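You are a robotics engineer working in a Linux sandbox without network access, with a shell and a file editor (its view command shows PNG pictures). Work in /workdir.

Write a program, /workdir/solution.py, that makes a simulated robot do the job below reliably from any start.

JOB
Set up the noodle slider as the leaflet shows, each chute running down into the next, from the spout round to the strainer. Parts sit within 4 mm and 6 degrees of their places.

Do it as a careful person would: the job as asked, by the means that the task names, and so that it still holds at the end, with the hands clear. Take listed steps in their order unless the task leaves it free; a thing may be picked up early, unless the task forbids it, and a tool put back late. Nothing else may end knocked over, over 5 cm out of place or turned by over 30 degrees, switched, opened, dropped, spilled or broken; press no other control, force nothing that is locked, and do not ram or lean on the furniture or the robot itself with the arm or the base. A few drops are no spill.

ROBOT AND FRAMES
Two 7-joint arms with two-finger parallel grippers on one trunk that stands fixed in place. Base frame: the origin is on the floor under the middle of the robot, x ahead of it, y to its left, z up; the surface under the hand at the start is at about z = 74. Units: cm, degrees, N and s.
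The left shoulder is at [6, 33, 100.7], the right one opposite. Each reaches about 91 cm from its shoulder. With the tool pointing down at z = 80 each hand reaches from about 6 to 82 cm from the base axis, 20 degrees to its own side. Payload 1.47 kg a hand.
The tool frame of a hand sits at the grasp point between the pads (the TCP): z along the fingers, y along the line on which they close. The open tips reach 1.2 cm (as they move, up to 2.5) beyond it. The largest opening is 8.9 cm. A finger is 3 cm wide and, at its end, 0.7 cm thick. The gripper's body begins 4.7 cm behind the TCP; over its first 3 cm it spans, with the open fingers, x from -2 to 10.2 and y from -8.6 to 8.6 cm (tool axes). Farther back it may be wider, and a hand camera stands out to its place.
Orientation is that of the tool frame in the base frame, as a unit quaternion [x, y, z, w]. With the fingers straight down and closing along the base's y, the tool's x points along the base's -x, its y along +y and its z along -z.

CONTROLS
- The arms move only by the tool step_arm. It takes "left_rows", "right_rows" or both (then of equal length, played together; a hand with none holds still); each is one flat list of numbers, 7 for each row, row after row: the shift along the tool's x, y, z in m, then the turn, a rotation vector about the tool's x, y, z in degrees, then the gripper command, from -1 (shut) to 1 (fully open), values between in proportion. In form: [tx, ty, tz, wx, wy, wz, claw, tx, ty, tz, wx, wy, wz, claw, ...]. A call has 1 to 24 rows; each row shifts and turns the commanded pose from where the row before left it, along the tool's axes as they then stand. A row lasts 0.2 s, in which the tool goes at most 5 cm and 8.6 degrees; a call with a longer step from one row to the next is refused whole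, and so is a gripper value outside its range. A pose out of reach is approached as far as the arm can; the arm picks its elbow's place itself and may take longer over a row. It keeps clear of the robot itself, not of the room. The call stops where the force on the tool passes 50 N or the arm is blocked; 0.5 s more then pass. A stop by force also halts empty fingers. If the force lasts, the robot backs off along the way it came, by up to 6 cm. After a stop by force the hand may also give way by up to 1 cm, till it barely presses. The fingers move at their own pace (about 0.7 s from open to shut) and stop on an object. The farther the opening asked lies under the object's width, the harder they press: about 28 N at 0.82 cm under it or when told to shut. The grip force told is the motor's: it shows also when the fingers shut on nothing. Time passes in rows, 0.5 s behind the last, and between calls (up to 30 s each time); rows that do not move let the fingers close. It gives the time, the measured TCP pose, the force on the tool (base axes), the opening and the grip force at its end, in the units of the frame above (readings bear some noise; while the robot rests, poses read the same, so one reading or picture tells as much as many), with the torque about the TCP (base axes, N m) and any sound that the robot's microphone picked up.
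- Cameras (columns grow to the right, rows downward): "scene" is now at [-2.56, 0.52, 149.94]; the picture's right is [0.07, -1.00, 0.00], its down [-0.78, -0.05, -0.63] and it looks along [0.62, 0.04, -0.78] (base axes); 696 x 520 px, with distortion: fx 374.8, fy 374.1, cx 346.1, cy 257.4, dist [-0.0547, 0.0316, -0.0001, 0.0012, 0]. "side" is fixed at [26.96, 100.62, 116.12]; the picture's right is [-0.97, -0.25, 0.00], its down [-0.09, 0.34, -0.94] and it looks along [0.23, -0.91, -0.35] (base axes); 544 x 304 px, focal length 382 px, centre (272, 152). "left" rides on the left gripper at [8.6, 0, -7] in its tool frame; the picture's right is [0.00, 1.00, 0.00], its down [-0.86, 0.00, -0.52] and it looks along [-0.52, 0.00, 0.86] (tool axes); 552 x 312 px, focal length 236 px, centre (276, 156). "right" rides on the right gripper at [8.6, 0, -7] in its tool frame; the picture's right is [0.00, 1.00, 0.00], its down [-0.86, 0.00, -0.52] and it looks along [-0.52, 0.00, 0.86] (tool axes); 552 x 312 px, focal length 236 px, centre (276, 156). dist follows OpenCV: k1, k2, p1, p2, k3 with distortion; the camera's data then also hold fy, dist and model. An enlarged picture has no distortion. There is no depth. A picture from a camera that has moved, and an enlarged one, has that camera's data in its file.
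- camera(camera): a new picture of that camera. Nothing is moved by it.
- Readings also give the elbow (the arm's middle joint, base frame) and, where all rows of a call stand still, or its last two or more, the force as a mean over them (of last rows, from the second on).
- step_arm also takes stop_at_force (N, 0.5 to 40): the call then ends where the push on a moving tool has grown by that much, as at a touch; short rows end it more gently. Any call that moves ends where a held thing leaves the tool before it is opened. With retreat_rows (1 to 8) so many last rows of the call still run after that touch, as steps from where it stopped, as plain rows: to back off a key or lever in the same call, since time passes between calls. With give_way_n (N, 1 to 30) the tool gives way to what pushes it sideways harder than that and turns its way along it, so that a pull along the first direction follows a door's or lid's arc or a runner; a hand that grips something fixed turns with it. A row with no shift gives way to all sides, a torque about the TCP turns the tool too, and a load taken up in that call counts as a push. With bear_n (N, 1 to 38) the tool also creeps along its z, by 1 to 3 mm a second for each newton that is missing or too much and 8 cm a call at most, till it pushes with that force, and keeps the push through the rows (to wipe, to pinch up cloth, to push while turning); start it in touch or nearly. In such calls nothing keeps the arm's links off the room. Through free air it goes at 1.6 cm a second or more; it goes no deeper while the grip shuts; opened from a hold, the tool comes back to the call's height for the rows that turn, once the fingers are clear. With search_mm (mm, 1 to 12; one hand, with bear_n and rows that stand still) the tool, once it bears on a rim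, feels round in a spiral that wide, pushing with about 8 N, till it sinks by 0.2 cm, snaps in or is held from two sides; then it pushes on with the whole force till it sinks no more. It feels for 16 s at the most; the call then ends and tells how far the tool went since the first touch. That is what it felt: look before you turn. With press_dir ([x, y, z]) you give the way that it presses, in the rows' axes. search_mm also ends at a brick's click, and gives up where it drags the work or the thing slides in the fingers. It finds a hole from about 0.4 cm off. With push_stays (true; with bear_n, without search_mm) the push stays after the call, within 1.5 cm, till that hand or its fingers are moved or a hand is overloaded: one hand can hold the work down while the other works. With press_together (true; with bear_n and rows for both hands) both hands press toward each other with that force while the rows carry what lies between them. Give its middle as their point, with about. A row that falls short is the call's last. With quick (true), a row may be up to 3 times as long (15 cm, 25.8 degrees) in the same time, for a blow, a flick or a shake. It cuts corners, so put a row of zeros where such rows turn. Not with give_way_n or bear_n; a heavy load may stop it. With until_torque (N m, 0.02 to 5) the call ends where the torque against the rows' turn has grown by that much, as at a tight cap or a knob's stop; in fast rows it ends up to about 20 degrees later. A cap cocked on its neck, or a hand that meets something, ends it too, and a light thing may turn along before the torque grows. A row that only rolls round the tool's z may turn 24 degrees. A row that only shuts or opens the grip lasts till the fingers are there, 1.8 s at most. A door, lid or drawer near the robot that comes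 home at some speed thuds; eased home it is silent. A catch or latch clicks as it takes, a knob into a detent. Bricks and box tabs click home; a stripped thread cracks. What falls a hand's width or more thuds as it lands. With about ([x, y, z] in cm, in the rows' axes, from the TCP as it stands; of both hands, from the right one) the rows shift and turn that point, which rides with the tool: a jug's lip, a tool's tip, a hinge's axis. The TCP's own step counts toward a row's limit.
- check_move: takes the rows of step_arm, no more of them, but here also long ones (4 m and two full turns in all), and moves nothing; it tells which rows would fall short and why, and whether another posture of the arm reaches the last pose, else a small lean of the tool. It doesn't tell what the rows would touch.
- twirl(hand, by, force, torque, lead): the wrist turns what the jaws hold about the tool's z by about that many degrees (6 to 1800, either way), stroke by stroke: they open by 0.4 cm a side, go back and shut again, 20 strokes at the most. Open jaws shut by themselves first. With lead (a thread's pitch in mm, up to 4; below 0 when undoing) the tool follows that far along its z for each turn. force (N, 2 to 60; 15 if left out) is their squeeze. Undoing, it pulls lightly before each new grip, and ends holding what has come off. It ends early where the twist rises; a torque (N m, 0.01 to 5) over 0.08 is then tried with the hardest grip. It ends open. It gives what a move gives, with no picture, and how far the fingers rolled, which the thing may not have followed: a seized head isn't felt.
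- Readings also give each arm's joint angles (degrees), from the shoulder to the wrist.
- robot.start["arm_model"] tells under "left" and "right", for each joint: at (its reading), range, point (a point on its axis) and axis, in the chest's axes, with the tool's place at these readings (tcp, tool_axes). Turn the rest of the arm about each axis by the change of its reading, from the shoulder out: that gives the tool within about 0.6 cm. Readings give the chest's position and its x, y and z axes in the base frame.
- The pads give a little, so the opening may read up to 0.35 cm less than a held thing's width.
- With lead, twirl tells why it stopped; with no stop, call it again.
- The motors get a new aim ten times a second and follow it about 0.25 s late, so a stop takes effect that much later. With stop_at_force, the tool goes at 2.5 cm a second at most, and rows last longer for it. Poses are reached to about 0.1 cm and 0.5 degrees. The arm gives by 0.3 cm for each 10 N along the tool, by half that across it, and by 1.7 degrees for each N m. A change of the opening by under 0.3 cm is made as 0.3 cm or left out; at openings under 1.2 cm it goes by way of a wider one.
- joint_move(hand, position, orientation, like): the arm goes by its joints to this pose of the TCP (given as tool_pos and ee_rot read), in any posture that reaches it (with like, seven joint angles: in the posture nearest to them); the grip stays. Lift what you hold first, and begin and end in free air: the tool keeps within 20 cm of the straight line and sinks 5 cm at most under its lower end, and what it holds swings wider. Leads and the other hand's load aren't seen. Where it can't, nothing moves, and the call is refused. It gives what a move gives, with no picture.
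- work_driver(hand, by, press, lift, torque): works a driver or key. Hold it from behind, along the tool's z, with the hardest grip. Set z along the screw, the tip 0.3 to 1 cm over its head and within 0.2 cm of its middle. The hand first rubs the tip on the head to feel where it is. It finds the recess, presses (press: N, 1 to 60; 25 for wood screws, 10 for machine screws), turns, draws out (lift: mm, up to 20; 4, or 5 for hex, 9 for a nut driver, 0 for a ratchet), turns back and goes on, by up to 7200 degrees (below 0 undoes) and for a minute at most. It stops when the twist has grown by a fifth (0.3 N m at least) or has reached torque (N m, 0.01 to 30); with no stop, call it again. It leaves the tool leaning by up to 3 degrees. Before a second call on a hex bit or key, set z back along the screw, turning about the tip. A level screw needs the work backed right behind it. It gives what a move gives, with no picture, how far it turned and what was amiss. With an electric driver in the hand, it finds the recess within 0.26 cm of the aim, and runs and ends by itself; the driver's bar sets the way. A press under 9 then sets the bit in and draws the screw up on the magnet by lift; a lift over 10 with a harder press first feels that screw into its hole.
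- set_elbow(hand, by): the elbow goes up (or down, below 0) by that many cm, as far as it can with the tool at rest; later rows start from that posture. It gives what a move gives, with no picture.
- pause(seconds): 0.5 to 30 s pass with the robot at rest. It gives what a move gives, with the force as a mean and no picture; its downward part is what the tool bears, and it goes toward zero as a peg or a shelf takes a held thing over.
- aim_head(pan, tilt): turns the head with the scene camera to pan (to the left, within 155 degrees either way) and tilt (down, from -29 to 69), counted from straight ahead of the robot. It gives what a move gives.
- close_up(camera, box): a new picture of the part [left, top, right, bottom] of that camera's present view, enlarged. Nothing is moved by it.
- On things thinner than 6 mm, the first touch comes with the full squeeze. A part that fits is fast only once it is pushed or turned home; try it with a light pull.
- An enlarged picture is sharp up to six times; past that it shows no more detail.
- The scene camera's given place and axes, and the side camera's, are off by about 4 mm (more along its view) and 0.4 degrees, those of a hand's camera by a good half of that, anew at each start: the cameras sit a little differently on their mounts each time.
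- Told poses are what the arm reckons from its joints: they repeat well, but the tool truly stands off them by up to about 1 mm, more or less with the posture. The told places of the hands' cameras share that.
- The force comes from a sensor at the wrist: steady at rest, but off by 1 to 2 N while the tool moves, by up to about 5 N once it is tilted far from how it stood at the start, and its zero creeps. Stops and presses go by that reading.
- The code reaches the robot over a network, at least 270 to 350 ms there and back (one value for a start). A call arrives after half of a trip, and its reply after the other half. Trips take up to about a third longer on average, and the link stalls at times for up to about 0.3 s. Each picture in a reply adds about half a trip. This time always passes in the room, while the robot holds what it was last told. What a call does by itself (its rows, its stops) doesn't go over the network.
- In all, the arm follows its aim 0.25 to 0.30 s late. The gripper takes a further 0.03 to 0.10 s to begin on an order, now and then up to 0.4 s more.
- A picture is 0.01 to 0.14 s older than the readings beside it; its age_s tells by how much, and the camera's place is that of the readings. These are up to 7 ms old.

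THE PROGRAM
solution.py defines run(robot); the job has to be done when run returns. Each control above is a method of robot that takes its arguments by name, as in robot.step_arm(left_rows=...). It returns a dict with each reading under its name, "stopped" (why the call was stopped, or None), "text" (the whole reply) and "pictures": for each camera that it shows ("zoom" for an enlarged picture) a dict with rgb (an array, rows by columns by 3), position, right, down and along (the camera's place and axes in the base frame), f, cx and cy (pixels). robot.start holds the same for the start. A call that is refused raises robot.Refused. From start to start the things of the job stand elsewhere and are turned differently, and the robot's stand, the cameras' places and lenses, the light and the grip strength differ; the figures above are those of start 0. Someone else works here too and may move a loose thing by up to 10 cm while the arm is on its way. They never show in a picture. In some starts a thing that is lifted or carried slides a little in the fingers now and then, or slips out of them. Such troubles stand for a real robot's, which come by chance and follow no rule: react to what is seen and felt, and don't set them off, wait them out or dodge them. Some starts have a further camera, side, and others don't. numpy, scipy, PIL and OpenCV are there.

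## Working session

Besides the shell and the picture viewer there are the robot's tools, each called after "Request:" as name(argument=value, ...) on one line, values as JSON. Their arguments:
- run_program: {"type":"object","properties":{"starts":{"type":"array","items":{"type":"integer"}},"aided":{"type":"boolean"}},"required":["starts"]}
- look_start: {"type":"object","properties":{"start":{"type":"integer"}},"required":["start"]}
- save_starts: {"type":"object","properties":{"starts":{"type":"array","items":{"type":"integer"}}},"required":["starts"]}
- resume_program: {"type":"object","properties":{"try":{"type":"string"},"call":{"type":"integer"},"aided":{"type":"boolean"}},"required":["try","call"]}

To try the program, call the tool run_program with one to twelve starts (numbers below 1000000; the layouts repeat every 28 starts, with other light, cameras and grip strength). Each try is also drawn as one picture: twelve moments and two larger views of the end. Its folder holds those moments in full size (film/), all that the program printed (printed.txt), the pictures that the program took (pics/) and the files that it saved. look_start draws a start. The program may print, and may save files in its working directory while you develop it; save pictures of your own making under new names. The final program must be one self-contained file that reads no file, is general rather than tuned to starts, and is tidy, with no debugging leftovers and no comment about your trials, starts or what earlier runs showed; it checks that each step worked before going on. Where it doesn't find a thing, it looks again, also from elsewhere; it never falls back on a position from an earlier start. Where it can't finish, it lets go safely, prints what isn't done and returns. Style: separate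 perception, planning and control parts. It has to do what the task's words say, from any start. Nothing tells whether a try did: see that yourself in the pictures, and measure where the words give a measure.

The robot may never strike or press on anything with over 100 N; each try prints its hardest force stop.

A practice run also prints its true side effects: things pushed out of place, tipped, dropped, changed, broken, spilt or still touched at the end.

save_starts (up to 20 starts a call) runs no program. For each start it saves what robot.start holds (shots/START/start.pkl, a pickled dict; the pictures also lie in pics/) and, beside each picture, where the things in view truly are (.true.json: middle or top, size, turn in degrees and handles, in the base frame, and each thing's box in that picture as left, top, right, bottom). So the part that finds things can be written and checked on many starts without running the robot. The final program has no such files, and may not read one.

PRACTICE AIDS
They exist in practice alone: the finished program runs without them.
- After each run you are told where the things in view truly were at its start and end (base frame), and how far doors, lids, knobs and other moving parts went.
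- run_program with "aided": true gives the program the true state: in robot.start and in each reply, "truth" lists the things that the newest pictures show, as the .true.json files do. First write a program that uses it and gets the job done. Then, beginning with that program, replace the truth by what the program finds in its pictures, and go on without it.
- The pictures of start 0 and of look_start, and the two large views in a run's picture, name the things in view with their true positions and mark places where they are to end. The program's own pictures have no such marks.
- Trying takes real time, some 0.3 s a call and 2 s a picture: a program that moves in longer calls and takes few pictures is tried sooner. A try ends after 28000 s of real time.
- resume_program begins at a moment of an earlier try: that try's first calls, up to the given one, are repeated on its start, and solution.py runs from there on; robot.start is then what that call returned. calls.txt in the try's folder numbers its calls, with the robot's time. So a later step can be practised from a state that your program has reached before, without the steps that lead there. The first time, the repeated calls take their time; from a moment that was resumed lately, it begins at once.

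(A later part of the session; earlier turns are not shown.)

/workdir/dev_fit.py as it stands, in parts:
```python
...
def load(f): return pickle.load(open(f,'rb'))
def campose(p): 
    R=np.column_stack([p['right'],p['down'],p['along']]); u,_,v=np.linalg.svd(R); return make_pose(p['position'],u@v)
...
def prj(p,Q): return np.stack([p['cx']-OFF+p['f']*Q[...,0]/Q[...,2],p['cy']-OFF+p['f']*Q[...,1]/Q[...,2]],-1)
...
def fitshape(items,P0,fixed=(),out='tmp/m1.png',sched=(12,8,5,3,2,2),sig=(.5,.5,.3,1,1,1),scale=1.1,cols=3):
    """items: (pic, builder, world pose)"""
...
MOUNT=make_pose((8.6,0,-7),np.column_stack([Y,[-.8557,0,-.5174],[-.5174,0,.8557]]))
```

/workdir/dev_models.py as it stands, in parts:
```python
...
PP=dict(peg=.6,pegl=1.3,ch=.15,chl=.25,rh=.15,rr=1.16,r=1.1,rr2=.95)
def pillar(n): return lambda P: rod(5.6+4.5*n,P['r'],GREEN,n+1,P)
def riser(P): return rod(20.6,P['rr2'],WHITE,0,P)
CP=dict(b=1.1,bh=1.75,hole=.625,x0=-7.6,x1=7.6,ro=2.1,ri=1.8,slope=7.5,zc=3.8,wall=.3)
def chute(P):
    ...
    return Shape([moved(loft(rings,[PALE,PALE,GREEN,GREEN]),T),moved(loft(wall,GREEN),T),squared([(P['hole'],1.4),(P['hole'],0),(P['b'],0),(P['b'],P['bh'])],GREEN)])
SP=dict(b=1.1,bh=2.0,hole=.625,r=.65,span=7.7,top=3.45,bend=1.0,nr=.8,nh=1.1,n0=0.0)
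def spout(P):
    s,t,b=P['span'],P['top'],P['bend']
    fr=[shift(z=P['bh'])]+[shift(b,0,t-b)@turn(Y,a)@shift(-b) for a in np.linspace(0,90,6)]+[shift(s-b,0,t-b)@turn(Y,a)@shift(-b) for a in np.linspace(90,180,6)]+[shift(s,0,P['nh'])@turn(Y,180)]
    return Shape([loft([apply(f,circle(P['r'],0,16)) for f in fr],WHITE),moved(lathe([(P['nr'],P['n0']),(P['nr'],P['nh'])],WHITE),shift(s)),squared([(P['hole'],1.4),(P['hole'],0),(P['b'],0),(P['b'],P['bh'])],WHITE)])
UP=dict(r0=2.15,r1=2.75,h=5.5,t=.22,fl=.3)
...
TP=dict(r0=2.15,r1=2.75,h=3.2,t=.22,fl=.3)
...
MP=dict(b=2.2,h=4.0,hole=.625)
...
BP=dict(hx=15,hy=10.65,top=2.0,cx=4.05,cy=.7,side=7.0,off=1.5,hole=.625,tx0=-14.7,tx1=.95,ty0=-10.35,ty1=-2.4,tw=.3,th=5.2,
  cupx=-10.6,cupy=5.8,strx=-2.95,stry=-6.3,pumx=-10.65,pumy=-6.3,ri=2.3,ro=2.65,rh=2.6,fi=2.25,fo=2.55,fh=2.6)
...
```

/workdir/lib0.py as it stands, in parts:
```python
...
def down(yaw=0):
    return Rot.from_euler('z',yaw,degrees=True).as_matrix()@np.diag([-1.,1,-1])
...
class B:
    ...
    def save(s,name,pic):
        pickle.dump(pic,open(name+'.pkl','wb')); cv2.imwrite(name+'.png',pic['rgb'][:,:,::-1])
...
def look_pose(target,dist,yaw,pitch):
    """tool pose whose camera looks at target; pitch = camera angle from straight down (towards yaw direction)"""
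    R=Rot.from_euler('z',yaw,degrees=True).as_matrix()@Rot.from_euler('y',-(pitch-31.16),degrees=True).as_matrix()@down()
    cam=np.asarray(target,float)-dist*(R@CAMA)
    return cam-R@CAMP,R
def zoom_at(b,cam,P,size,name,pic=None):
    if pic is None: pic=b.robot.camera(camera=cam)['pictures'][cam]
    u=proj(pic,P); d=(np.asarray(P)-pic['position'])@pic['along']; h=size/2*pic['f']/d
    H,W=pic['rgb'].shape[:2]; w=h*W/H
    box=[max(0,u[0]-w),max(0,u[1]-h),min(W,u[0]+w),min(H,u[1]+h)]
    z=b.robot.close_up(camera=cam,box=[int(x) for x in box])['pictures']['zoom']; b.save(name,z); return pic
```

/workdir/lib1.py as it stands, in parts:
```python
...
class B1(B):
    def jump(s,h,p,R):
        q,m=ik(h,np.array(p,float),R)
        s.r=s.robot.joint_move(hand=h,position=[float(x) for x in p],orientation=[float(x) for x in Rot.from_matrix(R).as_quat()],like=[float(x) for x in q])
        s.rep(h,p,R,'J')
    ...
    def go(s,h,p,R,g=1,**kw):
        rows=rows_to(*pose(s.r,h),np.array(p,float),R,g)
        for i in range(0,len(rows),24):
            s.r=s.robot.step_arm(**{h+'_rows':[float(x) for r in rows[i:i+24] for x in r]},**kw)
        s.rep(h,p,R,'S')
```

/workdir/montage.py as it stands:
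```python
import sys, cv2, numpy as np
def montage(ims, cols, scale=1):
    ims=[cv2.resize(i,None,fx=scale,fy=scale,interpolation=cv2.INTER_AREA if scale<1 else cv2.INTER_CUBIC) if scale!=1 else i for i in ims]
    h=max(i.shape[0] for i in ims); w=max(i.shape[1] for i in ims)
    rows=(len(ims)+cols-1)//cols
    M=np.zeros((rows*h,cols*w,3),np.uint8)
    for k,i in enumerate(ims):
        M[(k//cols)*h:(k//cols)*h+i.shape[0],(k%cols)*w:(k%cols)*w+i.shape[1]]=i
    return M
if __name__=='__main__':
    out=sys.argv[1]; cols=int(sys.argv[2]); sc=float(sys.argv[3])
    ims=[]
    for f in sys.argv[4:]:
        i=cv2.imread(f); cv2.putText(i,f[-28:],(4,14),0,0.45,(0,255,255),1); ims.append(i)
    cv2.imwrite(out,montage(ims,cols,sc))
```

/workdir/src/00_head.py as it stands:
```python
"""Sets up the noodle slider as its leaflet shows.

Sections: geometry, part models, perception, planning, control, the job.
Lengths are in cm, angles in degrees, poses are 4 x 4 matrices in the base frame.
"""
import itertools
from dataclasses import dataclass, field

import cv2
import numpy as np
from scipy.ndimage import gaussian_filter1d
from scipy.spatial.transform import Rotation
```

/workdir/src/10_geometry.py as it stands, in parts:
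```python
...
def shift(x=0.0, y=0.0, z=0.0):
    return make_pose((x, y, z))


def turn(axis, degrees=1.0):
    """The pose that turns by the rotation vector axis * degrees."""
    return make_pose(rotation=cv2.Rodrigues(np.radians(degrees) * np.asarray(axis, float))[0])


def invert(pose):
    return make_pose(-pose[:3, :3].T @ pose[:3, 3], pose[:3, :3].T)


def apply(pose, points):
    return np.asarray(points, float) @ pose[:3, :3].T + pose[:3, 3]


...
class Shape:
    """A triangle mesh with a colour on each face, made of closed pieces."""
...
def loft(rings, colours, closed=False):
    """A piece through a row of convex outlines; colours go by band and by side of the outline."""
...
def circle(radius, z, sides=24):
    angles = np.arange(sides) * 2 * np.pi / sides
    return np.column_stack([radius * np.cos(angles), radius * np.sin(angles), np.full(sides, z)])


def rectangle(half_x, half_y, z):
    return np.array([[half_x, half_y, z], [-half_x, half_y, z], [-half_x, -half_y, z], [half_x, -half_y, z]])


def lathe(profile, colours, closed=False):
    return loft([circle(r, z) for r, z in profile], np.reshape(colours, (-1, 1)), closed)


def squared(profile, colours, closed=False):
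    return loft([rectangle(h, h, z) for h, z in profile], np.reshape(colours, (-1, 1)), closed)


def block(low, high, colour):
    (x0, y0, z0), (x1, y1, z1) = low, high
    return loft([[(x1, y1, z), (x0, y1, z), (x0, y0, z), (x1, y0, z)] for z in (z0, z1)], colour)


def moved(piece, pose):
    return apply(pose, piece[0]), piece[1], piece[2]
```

View /workdir/tmp/m1.png

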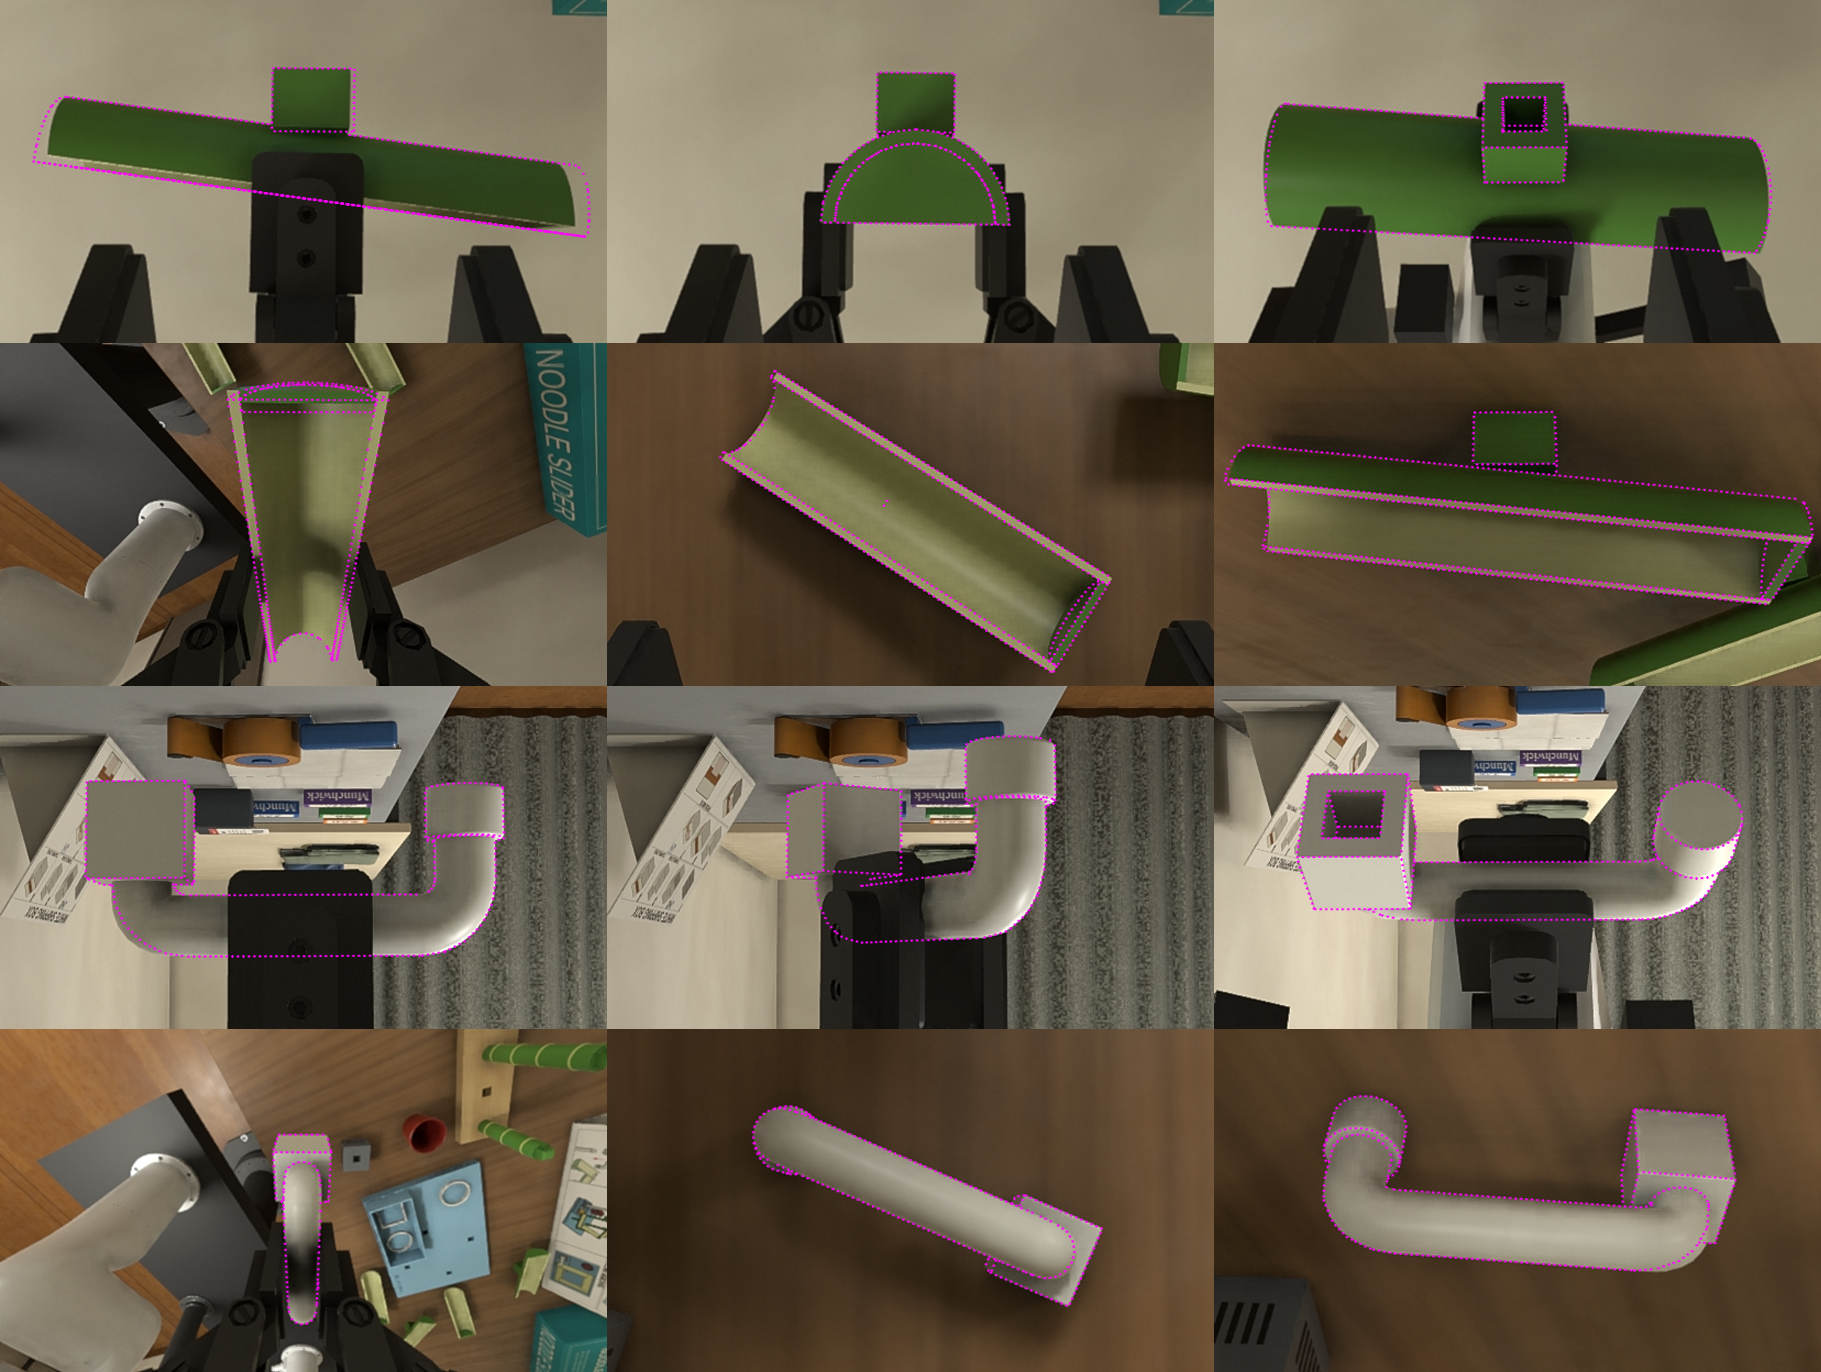

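```bash
cd /workdir; python3 - <<'EOF'
import re
s=open('dev_models.py').read()
s=s.replace("SP=dict(b=1.1,bh=2.0,hole=.625,r=.65,span=7.7,top=3.45,bend=1.0,nr=.8,nh=1.1,n0=0.0)","SP=dict(b=1.1,bh=2.2,hole=.625,r=.7,span=7.6,top=3.35,bend=1.0,bend0=.9,nr=.9,nh=1.2,n0=0.0)")
s=s.replace("[shift(b,0,t-b)@turn(Y,a)@shift(-b) for a in np.linspace(0,90,6)]","[shift(P['bend0'],0,t-P['bend0'])@turn(Y,a)@shift(-P['bend0']) for a in np.linspace(0,90,6)]")
s=s.replace("CP=dict(b=1.1,bh=1.75,hole=.625,x0=-7.6,x1=7.6,ro=2.1,ri=1.8,slope=7.5,zc=3.8,wall=.3)","CP=dict(b=1.17,bh=1.8,hole=.625,x0=-7.55,x1=7.7,ro=2.1,ri=1.8,slope=7.2,zc=3.8,wall=.3)")
open('dev_models.py','w').write(s)
EOF
cat > t1.py <<'EOF'
from dev_fit import *
D='runs/007_start0/'
def held(name,i,grasp,obj): return campose(load(D+f'{name}_{i}_own.pkl'))@invert(MOUNT)@invert(grasp)@obj
DOWN=turn(Y,180)
ims=[]
g=shift(40.3,-30,79.3)@turn(Z,-123)@DOWN; o=shift(40.3,-30,74)@turn(Z,-123)
it=[(load(D+f'chute_{i}.pkl'),chute,shift(.2,0,-.25)@held('chute',i,g,o)) for i in range(3)]+[(load(D+'chute_inhand.pkl'),chute,campose(load(D+'chute_inhand.pkl'))@invert(MOUNT)@invert(g)@o)]+[(load(f'runs/003_start0/chute_{k}.pkl'),chute,o) for k in ('top','side')]
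ims+=fitshape(it,CP,fixed=('ro',),sched=(8,8,5,3,2,2,2))[:1]
g=shift(36.3,35.9,78.6)@turn(Z,-113)@DOWN; o=shift(36.3,35.9,74)@turn(Z,-113)@shift(-3.7)
it=[(load(D+f'spout_{i}.pkl'),spout,held('spout',i,g,o)) for i in range(3)]+[(load(D+'spout_inhand.pkl'),spout,campose(load(D+'spout_inhand.pkl'))@invert(MOUNT)@invert(g)@o)]+[(load(f'runs/003_start0/spout_{k}.pkl'),spout,o) for k in ('top','side')]
ims+=fitshape(it,SP,fixed=('span',),sched=(20,12,8,5,3,2,2))[:1]
g=shift(55.2,44.8,80.4)@turn(Z,195)@DOWN; o=shift(55.2,44.8,74)@turn(Z,195); p0=pillar(0);p1=pillar(1)
it=[(load(D+f'p0_{i}.pkl'),p0,held('p0',i,g,o)) for i in range(2)]
g=shift(64.3,37.5,85.6)@turn(Z,172)@DOWN; o=shift(64.3,37.5,74.7)@turn(Z,172)
it+=[(load(D+f'p1_{i}.pkl'),p1,held('p1',i,g,o)) for i in range(2)]
ims+=fitshape(it,PP,fixed=('rr2',),sched=(20,12,8,5,3,2,2),sig=(.5,.5,.5,2,2,1))[1::2]
E='runs/003_start0/'
o=shift(50.3,0,74)@turn(Z,-90)
it=[(load(E+f'base_{k}.pkl'),base,o) for k in ('top','top1','top2','top3','obl')]
ims+=fitshape(it,BP,fixed=('hx','top'),sched=(8,6,5,3,2,2),sig=(.3,.3,.3,.3,.3,.3))[0:5:2]
ims+=fitshape([(load(E+f'pump_{k}.pkl'),pump,shift(41.1,25.1,74)@turn(Z,-110)) for k in ('top','side')],MP,fixed=('b',),sched=(16,12,8,5,3,2,2))[1:]
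ims+=fitshape([(load(E+f'cup_{k}.pkl'),cup,shift(52.3,25,74)) for k in ('top','side')],UP,fixed=('h','fl'),sched=(16,12,8,5,3,2,2))
ims+=fitshape([(load(E+f'{k}.pkl'),strainer,shift(52.9,52.9,74)) for k in ('str_top','holder_side')],TP,fixed=('h','fl'),sched=(16,12,8,5,3,2,2),sig=(.3,.3,.2,.3,.3,.3))
cv2.imwrite('tmp/m1.png',montage(ims,3))
EOF
time python3 t1.py
```

```text
{'b': 1.189, 'bh': 1.869, 'hole': 0.622, 'x0': -7.601, 'x1': 7.796, 'ri': 1.791, 'slope': 7.069, 'zc': 3.878, 'wall': 0.225} med 0.14
[[0.01, -0.27, -0.08, -0.78, -0.03, 0.03], [-0.06, 0.27, 0.0, -0.46, -0.54, 0.0], [0.0, -0.01, -0.11, -0.46, 0.18, -0.08], [0.02, -0.0, 0.11, 0.1, 0.48, -0.46], [-0.09, -0.24, 0.18, 0.01, -0.26, 0.45], [-0.18, -0.03, 0.17, -0.12, -0.06, 0.28]]
{'b': 1.11, 'bh': 2.216, 'hole': 0.629, 'r': 0.716, 'top': 3.246, 'bend': 1.089, 'bend0': 0.611, 'nr': 0.916, 'nh': 1.222, 'n0': 0.028} med 0.22
[[-0.04, 0.17, 0.15, 0.07, 0.03, -0.21], [-0.06, 0.22, 0.15, -0.07, -0.24, -0.16], [-0.05, 0.17, 0.19, -0.14, -0.04, -0.24], [0.04, 0.24, -0.07, -0.02, 0.05, -0.01], [-0.14, 0.13, -0.17, 0.68, -0.25, -0.39], [0.03, 0.09, -0.3, 0.06, -0.92, -0.04]]
{'peg': 0.593, 'pegl': 1.276, 'ch': 0.185, 'chl': 0.209, 'rh': -0.0, 'rr': 1.129, 'r': 1.09} med 0.28
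[[-0.12, -0.34, 0.04, 0.17, 0.2, 0.24], [-0.13, -0.06, 0.19, 6.4, 0.34, 0.62], [0.17, 0.27, 0.26, 5.81, -1.16, 0.28], [-0.21, 0.31, 0.31, 6.34, 0.57, 1.54]]
{'hy': 10.664, 'cx': 3.996, 'cy': 0.637, 'side': 7.007, 'off': 1.506, 'hole': 0.62, 'tx0': -14.719, 'tx1': 0.887, 'ty0': -10.277, 'ty1': -2.489, 'tw': 0.285, 'th': 5.161, 'cupx': -10.583, 'cupy': 5.624, 'strx': -3.104, 'stry': -6.374, 'pumx': -10.619, 'pumy': -6.385, 'ri': 2.295, 'ro': 2.616, 'rh': 2.687, 'fi': 2.255, 'fo': 2.547, 'fh': 2.761} med 0.16
[[0.07, -0.08, 0.1, -0.08, -0.15, -0.07], [0.09, -0.1, 0.18, -0.22, -0.4, -0.06], [0.05, -0.09, 0.11, -0.02, -0.11, -0.03], [0.07, -0.08, 0.07, -0.12, -0.13, -0.08], [0.04, -0.11, 0.13, 0.03, -0.21, -0.3]]
{'h': 3.969, 'hole': 0.623} med 0.17
[[-0.04, 0.05, 0.03, 0.4, -1.3, 0.19], [-0.05, 0.03, -0.18, 0.22, -0.6, 0.38]]
{'r0': 2.165, 'r1': 2.742, 't': 0.105} med 0.57
[[-0.36, 0.05, 0.32, 0.56, 2.01, 1.39], [-0.71, 0.44, 0.19, 0.65, 0.49, -1.03]]
{'r0': 1.917, 'r1': 2.806, 't': 0.001} med 0.22
[[-0.12, 0.15, 0.08, 1.04, -0.04, 0.03], [-0.29, 0.21, 0.1, -0.06, 0.82, -0.02]]
real	0m5.255s
user	0m9.128s
sys	0m0.131s
```

View /workdir/tmp/m1.png

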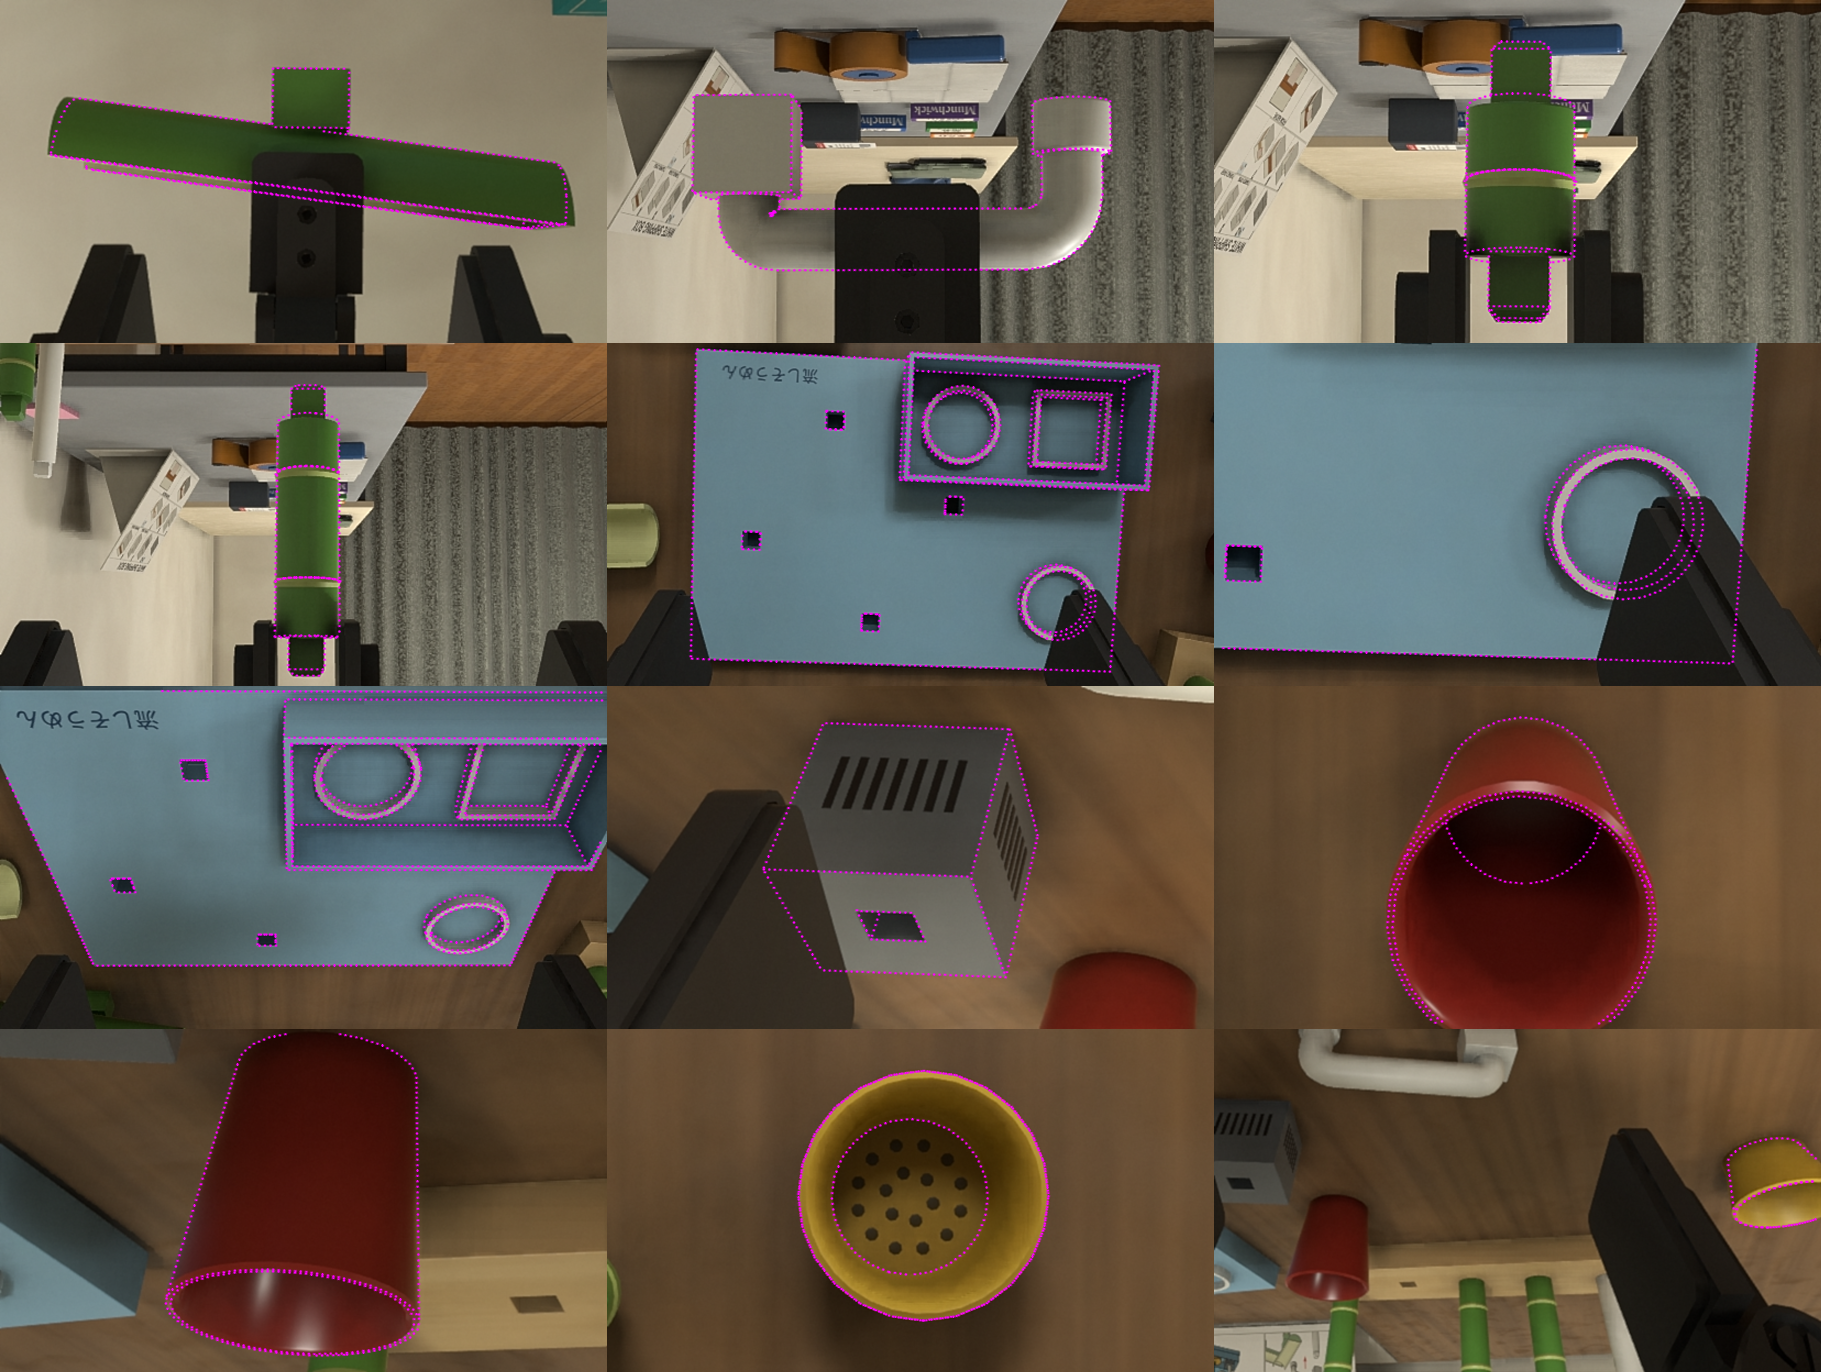

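```bash
cd /workdir; cat > src/20_models.py <<'EOF'

# --------------------------------------------------------------- part models

WOOD, BEECH, BLUE, GREEN, PALE, RED, YELLOW, GREY, WHITE, DARK, TEAL = range(11)

PEG_LENGTH = 1.3
PEG_HALF = 0.59
HOLE_HALF = 0.625
PLATE_TOP = 2.0
RIM_HEIGHT = 0.75
PILLAR_LENGTHS = (5.6, 10.1, 14.6, 19.1)
RISER_LENGTH = 20.6
PUMP_HEIGHT = 4.0
TROUGH = shift(z=3.87) @ turn(Y, 7.1)

# Places on the base, in its own frame: x along its long side, the tank towards -x and -y.
CUP_SEAT = shift(-10.6, 5.65, PLATE_TOP)
STRAINER_SEAT = shift(-3.1, -6.35, PLATE_TOP)
PUMP_SEAT = shift(-10.6, -6.35, PLATE_TOP)
PILLAR_HOLES = [shift(4.0, 0.65) @ turn(Z, 90 * k) @ shift(1.5, -7.0, PLATE_TOP) for k in range(4)]


def hole_mark(pose):
    return moved(squared([(HOLE_HALF, 0), (HOLE_HALF, 0.003)], DARK), pose)


def socket(half, height, colour):
    return squared([(HOLE_HALF, 1.4), (HOLE_HALF, 0), (half, 0), (half, height)], colour)


def base_shape():
    floor, top = PLATE_TOP, RIM_HEIGHT
    ring = lathe([(2.6, 0), (2.6, top), (2.3, top), (2.3, 0)], WHITE, closed=True)
    frame = squared([(2.55, 0), (2.55, top), (2.25, top), (2.25, 0)], WHITE, closed=True)
    tank = loft([rectangle(7.8, 3.9, floor), rectangle(7.8, 3.9, 5.2), rectangle(7.5, 3.6, 5.2),
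                 rectangle(7.5, 3.6, floor)], BLUE, closed=True)
    return Shape([block((-15, -10.65, 0), (15, 10.65, floor), BLUE), moved(tank, shift(-6.9, -6.35)),
                  moved(ring, CUP_SEAT), moved(ring, STRAINER_SEAT), moved(frame, PUMP_SEAT),
                  *map(hole_mark, PILLAR_HOLES)])


def rod_shape(length, radius, colour, nodes=0):
    """A round rod with a square peg on each end and, as a bamboo pillar, pale nodes."""
    profile, colours = [(radius, PEG_LENGTH)], []
    for k in range(nodes):
        z = PEG_LENGTH + (k + 0.5) * (length - 2 * PEG_LENGTH) / nodes
        profile += [(radius, z - 0.14), (radius + 0.05, z), (radius, z + 0.14)]
        colours += [colour, PALE, PALE]
    body = lathe(profile + [(radius, length - PEG_LENGTH)], colours + [colour])
    peg = [(PEG_HALF - 0.14, 0), (PEG_HALF, 0.24), (PEG_HALF, PEG_LENGTH)]
    return Shape([body, squared(peg, colour), squared([(h, length - z) for h, z in peg], colour)])


def chute_shape():
    """Its socket stands on the origin; the trough runs down towards +x and is closed at -x."""
    back, front, inner, outer = -7.6, 7.75, 1.8, 2.1
    arc = [(np.cos(a), -np.sin(a)) for a in np.linspace(0, np.pi, 15)]
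    trough = [[(x, r * c, r * s) for x, r in ((back, inner), (front, inner), (front, outer), (back, outer))]
              for c, s in arc]
    wall = [[(x, inner * c, inner * s) for c, s in arc] for x in (back, back + 0.3)]
    return Shape([moved(loft(trough, [PALE, PALE, GREEN, GREEN]), TROUGH), moved(loft(wall, GREEN), TROUGH),
                  socket(1.19, 1.85, GREEN)])


def spout_shape():
    """Its socket stands on the origin and its nozzle at +x."""
    span, level = 7.6, 3.25
    quarter = np.linspace(0, 90, 5)
    rising = [shift(z=2.2)] + [shift(0.75, 0, level - 0.75) @ turn(Y, a) @ shift(-0.75) for a in quarter]
    falling = [shift(span - 1.1, 0, level - 1.1) @ turn(Y, 90 + a) @ shift(-1.1) for a in quarter]
    path = rising + falling + [shift(span, 0, 1.2) @ turn(Y, 180)]
    tube = loft([apply(pose, circle(0.71, 0, 16)) for pose in path], WHITE)
    nozzle = moved(lathe([(0.91, 0), (0.91, 1.2)], WHITE), shift(span))
    shape = Shape([tube, nozzle, socket(1.11, 2.2, WHITE)])
    shape.hulls[:1] = [tube[0][:6 * 16], tube[0][5 * 16:7 * 16], tube[0][6 * 16:]]
    return shape


def bowl_shape(bottom, top, height, colour):
    return Shape([lathe([(bottom, 0), (top, height), (top - 0.22, height), (bottom - 0.2, 0.3)], colour)])


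def pump_shape():
    return Shape([squared([(2.2, 0), (2.2, PUMP_HEIGHT), (HOLE_HALF, PUMP_HEIGHT), (HOLE_HALF, 2.6)], GREY)])


def holder_shape():
    return Shape([block((-13, -3.6, 0), (13, 3.6, 2), BEECH),
                  *(hole_mark(shift(x, 0, 2)) for x in np.linspace(-10.8, 10.8, 5))])

EOF
cat > t2.py <<'EOF'
from dev_fit import *
exec(open('src/20_models.py').read())
import json,glob
SH={'slider base':base_shape(),'noodle chute':chute_shape(),'water spout':spout_shape(),'water pump':pump_shape(),'dipping cup':bowl_shape(2.15,2.75,5.5,RED),'noodle strainer':bowl_shape(2.15,2.75,3.2,YELLOW),'riser pipe':rod_shape(20.6,.95,WHITE),'pillar holder':holder_shape()}
for i,n in enumerate(['shortest','short','tall','tallest']): SH[n+' pillar']=rod_shape(PILLAR_LENGTHS[i],1.1,GREEN,i+1)
def truth(st):
    d={}
    for f in glob.glob(f'shots/{st}/pics/*.true.json'):
        for t in json.load(open(f))['things']: d[(t['name'],tuple(t['centre']))]=t
    return list(d.values())
def tpose(t):
    S=SH[t['name']]; return shift(t['centre'][0],t['centre'][1],t['foot_top_z'][0])@turn(Z,t['yaw'])@shift(-S.centre[0],-S.centre[1])
def labels(p,things):
    H,W=p['rgb'].shape[:2]; L=np.full((H,W),255,np.uint8); C=invert(campose(p)); F=[]
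    for t in things:
        if t['name'] not in SH: continue
        S=SH[t['name']]; T=C@tpose(t); Q=apply(T,S.corners)
        if Q[:,2].min()<1: continue
        fr=S.normals@invert(T)[:3,3]>S.offsets; xy=Q[:,:2]/Q[:,2:]
        if 'dist' in p:
            r2=(xy**2).sum(1,keepdims=True); xy=xy*(1+p['dist'][0]*r2+p['dist'][1]*r2**2)
        u=xy*p['f']+[p['cx']-.5,p['cy']-.5]
        for f,c in zip(S.faces[fr],S.colours[fr]): F.append((np.linalg.norm(Q[f].mean(0))+(100 if t['name'] in('slider base','pillar holder') and c in(BLUE,BEECH) else 0),u[f],c))
    for _,u,c in sorted(F,key=lambda a:-a[0]): cv2.fillConvexPoly(L,np.round(np.clip(u,-3000,3000)*8).astype(np.int32),int(c),8,3)
    return L
def lin(rgb): return (rgb.astype(np.float32)/255)**2.2
def feat(rgb):
    l=np.log(rgb.astype(np.float32)+8); return np.stack([l[...,0]-l[...,1],l[...,2]-l[...,1],l.mean(-1)],-1)
if __name__=='__main__':
    names='WOOD BEECH BLUE GREEN PALE RED YELLOW GREY WHITE DARK'.split(); rows={k:[] for k in range(10)}; tab=[]
    for st in range(14):
        s=load(f'shots/{st}/start.pkl'); th=truth(st)
        for c in ('left','right','scene'):
            p=s['pictures'][c]; L=labels(p,th); f=feat(p['rgb'])
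            g=np.mgrid[32:65:1.,-40:50:1.].reshape(2,-1).T; u=prj(p,apply(invert(campose(p)),np.c_[g,np.full(len(g),74)])).round().astype(int)
            ok=(u[:,0]>=0)&(u[:,1]>=0)&(u[:,0]<L.shape[1])&(u[:,1]<L.shape[0]); u=u[ok]; u=u[cv2.erode(L,np.ones((7,7)))[u[:,1],u[:,0]]==255]; w=f[u[:,1],u[:,0]]
            ref=np.median(w[w[:,0]-w[:,1]>np.median(w[:,0]-w[:,1])-.1],0); tab.append(ref); rows[0].append(np.median(w,0)-ref)
            for k in range(1,9):
                m=cv2.erode((L==k).astype(np.uint8),np.ones((3,3)))>0
                if m.sum()>25 and c!='scene': rows[k].append(np.median(f[m],0)-ref)
    np.set_printoptions(precision=2,suppress=True,linewidth=200)
    tab=np.array(tab).reshape(14,9); print(tab)
    for k in range(9): print(names[k],len(rows[k]),np.percentile(rows[k],[10,50,90],axis=0).T.tolist().__repr__() if 0 else np.percentile(rows[k],[10,50,90],axis=0).T.reshape(-1))
    for f in sorted(glob.glob('runs/003_start0/*.pkl')):
        p=load(f); w=feat(p['rgb']).reshape(-1,3); m=(np.abs(w[:,0]-tab[0,0])<.12)&(np.abs(w[:,1]-tab[0,1])<.12)
        if m.mean()>.2: print(f[16:],np.median(w[m],0),end='; ')
EOF
python3 t2.py
```

```text
[[ 0.27 -0.39  4.36  0.27 -0.37  4.4   0.32 -0.45  4.26]
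 [ 0.28 -0.36  4.52  0.29 -0.37  4.41  0.32 -0.37  4.57]
 [ 0.23 -0.29  4.44  0.25 -0.32  4.29  0.28 -0.32  4.17]
 [ 0.23 -0.35  4.14  0.2  -0.31  4.44  0.23 -0.36  4.26]
 [ 0.23 -0.33  4.47  0.28 -0.35  4.42  0.23 -0.34  4.28]
 [ 0.21 -0.29  4.53  0.2  -0.29  4.44  0.2  -0.3   4.35]
 [ 0.27 -0.34  4.33  0.26 -0.31  4.38  0.22 -0.34  4.32]
 [ 0.26 -0.34  4.39  0.26 -0.34  4.29  0.27 -0.34  4.34]
 [ 0.23 -0.32  4.33  0.23 -0.34  4.28  0.25 -0.35  4.27]
 [ 0.26 -0.35  4.56  0.29 -0.38  4.24  0.36 -0.44  4.28]
 [ 0.3  -0.39  4.27  0.26 -0.37  4.29  0.27 -0.37  4.29]
 [ 0.29 -0.37  4.6   0.25 -0.38  4.55  0.26 -0.38  4.34]
 [ 0.3  -0.42  4.59  0.26 -0.41  4.48  0.25 -0.39  4.47]
 [ 0.27 -0.35  4.53  0.24 -0.33  4.57  0.27 -0.39  4.4 ]]
WOOD 42 [-0.   -0.    0.    0.    0.    0.   -0.   -0.    0.01]
BEECH 26 [-0.09 -0.08 -0.06 -0.03 -0.02 -0.01  0.34  0.43  0.54]
BLUE 28 [-0.49 -0.49 -0.48  0.42  0.43  0.44  0.47  0.56  0.69]
GREEN 28 [-0.61 -0.58 -0.54 -0.44 -0.42 -0.4  -0.34 -0.22 -0.06]
PALE 22 [-0.26 -0.26 -0.25 -0.02 -0.02 -0.01  0.34  0.5   0.59]
RED 22 [ 0.65  0.73  0.83  0.05  0.13  0.17 -1.23 -1.02 -0.78]
YELLOW 21 [-0.03 -0.02 -0.01 -0.63 -0.61 -0.58 -0.44 -0.14  0.03]
GREY 25 [-0.28 -0.26 -0.23  0.29  0.32  0.35 -0.26  0.03  0.36]
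WHITE 28 [-0.33 -0.24 -0.23  0.27  0.28  0.35  0.25  0.46  0.67]
base_top.pkl [ 0.26 -0.37  4.07]; chute_end.pkl [ 0.25 -0.37  4.11]; chute_side.pkl [ 0.24 -0.36  4.22]; chute_top.pkl [ 0.26 -0.38  4.21]; cup_side.pkl [ 0.23 -0.37  4.26]; cup_top.pkl [ 0.27 -0.39  4.34]; holder_side.pkl [ 0.26 -0.39  4.27]; p0_side.pkl [ 0.24 -0.38  4.71]; p0_top.pkl [ 0.26 -0.37  4.29]; pump_side.pkl [ 0.27 -0.38  4.36]; pump_top.pkl [ 0.27 -0.38  4.04]; spout_side.pkl [ 0.26 -0.39  4.16]; spout_top.pkl [ 0.27 -0.39  4.05]; str_top.pkl [ 0.26 -0.36  4.37]; 
```

```bash
cd /workdir; (cat lib0.py; grep -v "from lib0" lib1.py) > solution.py; cat >> solution.py <<'EOF'
def run(robot):
    b=B1(robot)
    def z(c,box,name): b.save(name,robot.close_up(camera=c,box=box)['pictures']['zoom'])
    b.jump('left',[30,58,112],down(180)); b.jump('right',[30,-58,112],down(180))
    z('scene',[0,0,696,520],'scene_full')
    # hand seen by the other hand
    b.jump('right',[48,-16,104],down(180)); 
    b.jump('left',*look_pose([48,-16,117],45,-90,90))
    for k,(yaw,g) in enumerate([(180,1),(270,1),(270,-0.5),(90,-0.5)]):
        if k==3: b.go('right',[48,-16,104],down(180),g)
        b.go('right',[48,-16,104],down(yaw),g); b.r=robot.pause(seconds=.5)
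        z('left',[0,0,552,312],f'hand{k}'); pickle.dump(robot.camera(camera='right')['pictures']['right'],open(f'hand{k}_own.pkl','wb'))
    b.jump('left',[30,58,112],down(180))
    b.jump('right',*look_pose([80,-48,80],50,-20,45)); z('right',[0,0,552,312],'box0')
    b.jump('right',*look_pose([82,-8,86],55,60,60)); z('right',[0,0,552,312],'leaf0')
    for k,yaw in enumerate([180,120,250,300]):
        R=down(yaw); b.jump('right',np.array([50.3,0,76])+[0,0,24]-R@[-5,0,0],R); b.r=robot.pause(seconds=.5); z('right',[0,0,552,312],f'cal{k}'); z('right',[138,40,414,196],f'calz{k}')
    b.jump('right',[30,-58,112],down(180))
    for name,T in (('cup',[52.3,25,77]),('str',[52.9,52.9,75.6]),('pump',[41.1,25.1,76])):
        for k,(yaw,pitch,d) in enumerate([(180,0,33),(25,58,32),(160,35,42) if name=='pump' else (-50 if name=='str' else 80,45,36)]):
            b.jump('left',*look_pose(T,d,yaw,pitch)); b.r=robot.pause(seconds=.5); zoom_at(b,'left',T,8.5,f'{name}{k}')
EOF
```

```text
(no output)
```

Request:
run_program(starts=[0])

```text
start 0: the program ran to its end; ended at 123 s after 80 calls; force stops 0; side effects: none; picture: runs/008_start0/film.png
truly, at the start (base frame, cm): shortest pillar middle [55.2, 44.8, 76.8], turned -165.0 degrees; noodle chute middle [34.5, -12.0, 76.4], turned 83.0 degrees; short pillar middle [64.3, 37.5, 79.7], turned -98.0 degrees; noodle chute middle [40.3, -30.0, 76.4], turned -123.0 degrees; tall pillar middle [62.2, 21.5, 82.0], turned -98.0 degrees; noodle chute middle [52.7, -25.5, 76.4], turned 93.0 degrees; tallest pillar middle [63.6, 32.2, 84.2], turned -98.0 degrees; noodle chute middle [68.7, -17.2, 76.4], turned -95.0 degrees; water pump middle [41.1, 25.1, 76.0], turned -110.0 degrees; noodle strainer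 middle [52.9, 52.9, 75.6], turned -105.0 degrees; dipping cup middle [52.3, 25.0, 76.8], turned 96.0 degrees; riser pipe middle [65.0, 42.9, 85.0], turned -98.0 degrees; water spout middle [36.3, 35.9, 76.1], turned -113.0 degrees; slider base middle [50.3, 0.0, 76.6], turned -90.0 degrees; pillar holder middle [63.6, 32.2, 75.0], turned -98.0 degrees
truly, at the end (base frame, cm): shortest pillar middle [55.2, 44.8, 76.8], turned -165.0 degrees; noodle chute middle [34.5, -12.0, 76.4], turned 83.0 degrees; short pillar middle [64.3, 37.5, 79.7], turned -98.0 degrees; noodle chute middle [40.3, -30.0, 76.4], turned -123.0 degrees; tall pillar middle [62.2, 21.5, 82.0], turned -98.0 degrees; noodle chute middle [52.7, -25.5, 76.4], turned 93.0 degrees; tallest pillar middle [63.6, 32.2, 84.2], turned -98.0 degrees; noodle chute middle [68.7, -17.2, 76.4], turned -95.0 degrees; water pump middle [41.1, 25.1, 76.0], turned -110.0 degrees; noodle strainer middle [52.9, 52.9, 75.6], turned -105.0 degrees; dipping cup middle [52.3, 25.0, 76.8], turned 96.0 degrees; riser pipe middle [65.0, 42.9, 85.0], turned -98.0 degrees; water spout middle [36.3, 35.9, 76.1], turned -113.0 degrees; pillar holder middle [63.6, 32.2, 75.0], turned -98.0 degrees; slider base middle [50.3, 0.0, 76.6], turned -90.0 degrees; slider leaflet middle [84.7, -6.5, 87.3], turned -95.0 degrees
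 4.9 [ 0.01  0.01 -0.03] [-46 -24   0 115   0  89 -46] [-43 -24  -3 116  -1  89 -45] None
J right 8.3 [-0.03 -0.03 -0.01] [-46 -24   0 115   0  89 -46] [-44 -25  -2 116  -1  89 -45] None
J right 11.1 [0.01 0.12 0.04] [ 22  -5   0 111   0  75  22] [ 21  -5   2 110   0  75  22] None
J left 14.6 [-0.06 -0.02 -0.01] [-10 -10   0 106  58  95  80] [-12 -10   2 106  58  96  80] None
S right 15.6 [0.01 0.02 0.03] [ 22  -5   0 111   0  75  22] [ 21  -5   1 110   0  75  22] None
S right 21.0 [ 0.02 -0.06 -0.04] [ 22  -5   0 111   0  75 -68] [ 23  -5  -1 110   0  75 -68] None
S right 24.7 [-0.07  0.02 -0.03] [ 22  -5   0 111   0  75 -68] [ 23  -5  -1 111   0  74 -68] None
S right 30.1 [ 0.02  0.   -0.01] [ 22  -5   0 111   0  75  22] [ 19  -5   3 110   0  74  22] None
S right 33.4 [-0.01  0.01 -0.03] [ 22  -5   0 111   0  75 112] [ 15  -5   7 111   1  74 111] None
J left 39.0 [-0.03  0.04 -0.01] [-46 -24   0 115   0  89 -46] [-44 -24  -2 115   0  89 -46] None
J right 45.4 [-0.01 -0.02 -0.  ] [  -6   -5    0  104   -4   68 -165] [   1   -6   -7  104   -4   68 -164] None
J right 52.0 [ 0.01 -0.02 -0.04] [-18  14   0  81  29  80  98] [-16  14  -2  81  29  80  98] None
J right 55.5 [-0.02 -0.03  0.  ] [34 24  0 80  0 76 34] [33 24  1 80  0 76 34] None
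J right 60.7 [-0.02  0.03  0.02] [31 14  0 94  0 72 91] [33 14 -2 94  1 72 91] None
J right 66.2 [ 0.04  0.02 -0.01] [ 39  24   0  80   0  76 -31] [ 38  24   2  79  -1  76 -30] None
J right 70.4 [-0.02 -0.03  0.01] [ 42  17   0  90   0  73 -78] [ 39  16   3  90  -1  73 -78] None
J right 75.3 [-0.01 -0.01  0.02] [-46 -24   0 115   0  89 -46] [-44 -24  -2 115  -1  89 -45] None
J left 77.7 [-0.02 -0.01  0.  ] [ 12 -27   0 150 -14  27  23] [ 12 -27   1 150 -13  27  22] None
J left 83.2 [0.   0.01 0.01] [ 36 -29   0 158 -35  43 -94] [ 37 -29  -1 158 -36  43 -94] None
J left 87.4 [0.01 0.03 0.  ] [ 34   8   0 105 -13  73 -62] [ 33   8   1 105 -13  73 -62] None
J left 91.9 [-0.01  0.05  0.04] [-28 -15   0 141  29  30 -51] [-26 -15  -2 141  28  30 -50] None
J left 97.5 [ 0.04 -0.02 -0.03] [ -23  -36    0  171   -3   18 -176] [ -20  -36   -3  171   -8   18 -171] None
J left 105.7 [0.03 0.03 0.02] [-47   5   0 113  15  65  77] [-43   5  -4 112  16  66  76] None
J left 110.1 [-0.03 -0.04 -0.02] [ 19 -55   0 167 -15  39  28] [ 19 -56   0 167 -16  39  28] None
J left 115.5 [ 0.01 -0.03  0.05] [ 57 -49   0 170 -31  60 -82] [ 57 -49   0 170 -31  60 -82] None
J left 120.2 [0.1  0.02 0.01] [15  9  0 93  0 82 -5] [20 10 -5 93  0 82 -5] None
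```

```bash
cd /workdir/runs/008_start0;  python3 ../../montage.py ../../tmp/m2.png 3 1.15 hand{0,1,2,3}.png box0.png leaf0.png cal0.png cal3.png str1.png cup1.png cup2.png pump2.png
```

```text
(no output)
```

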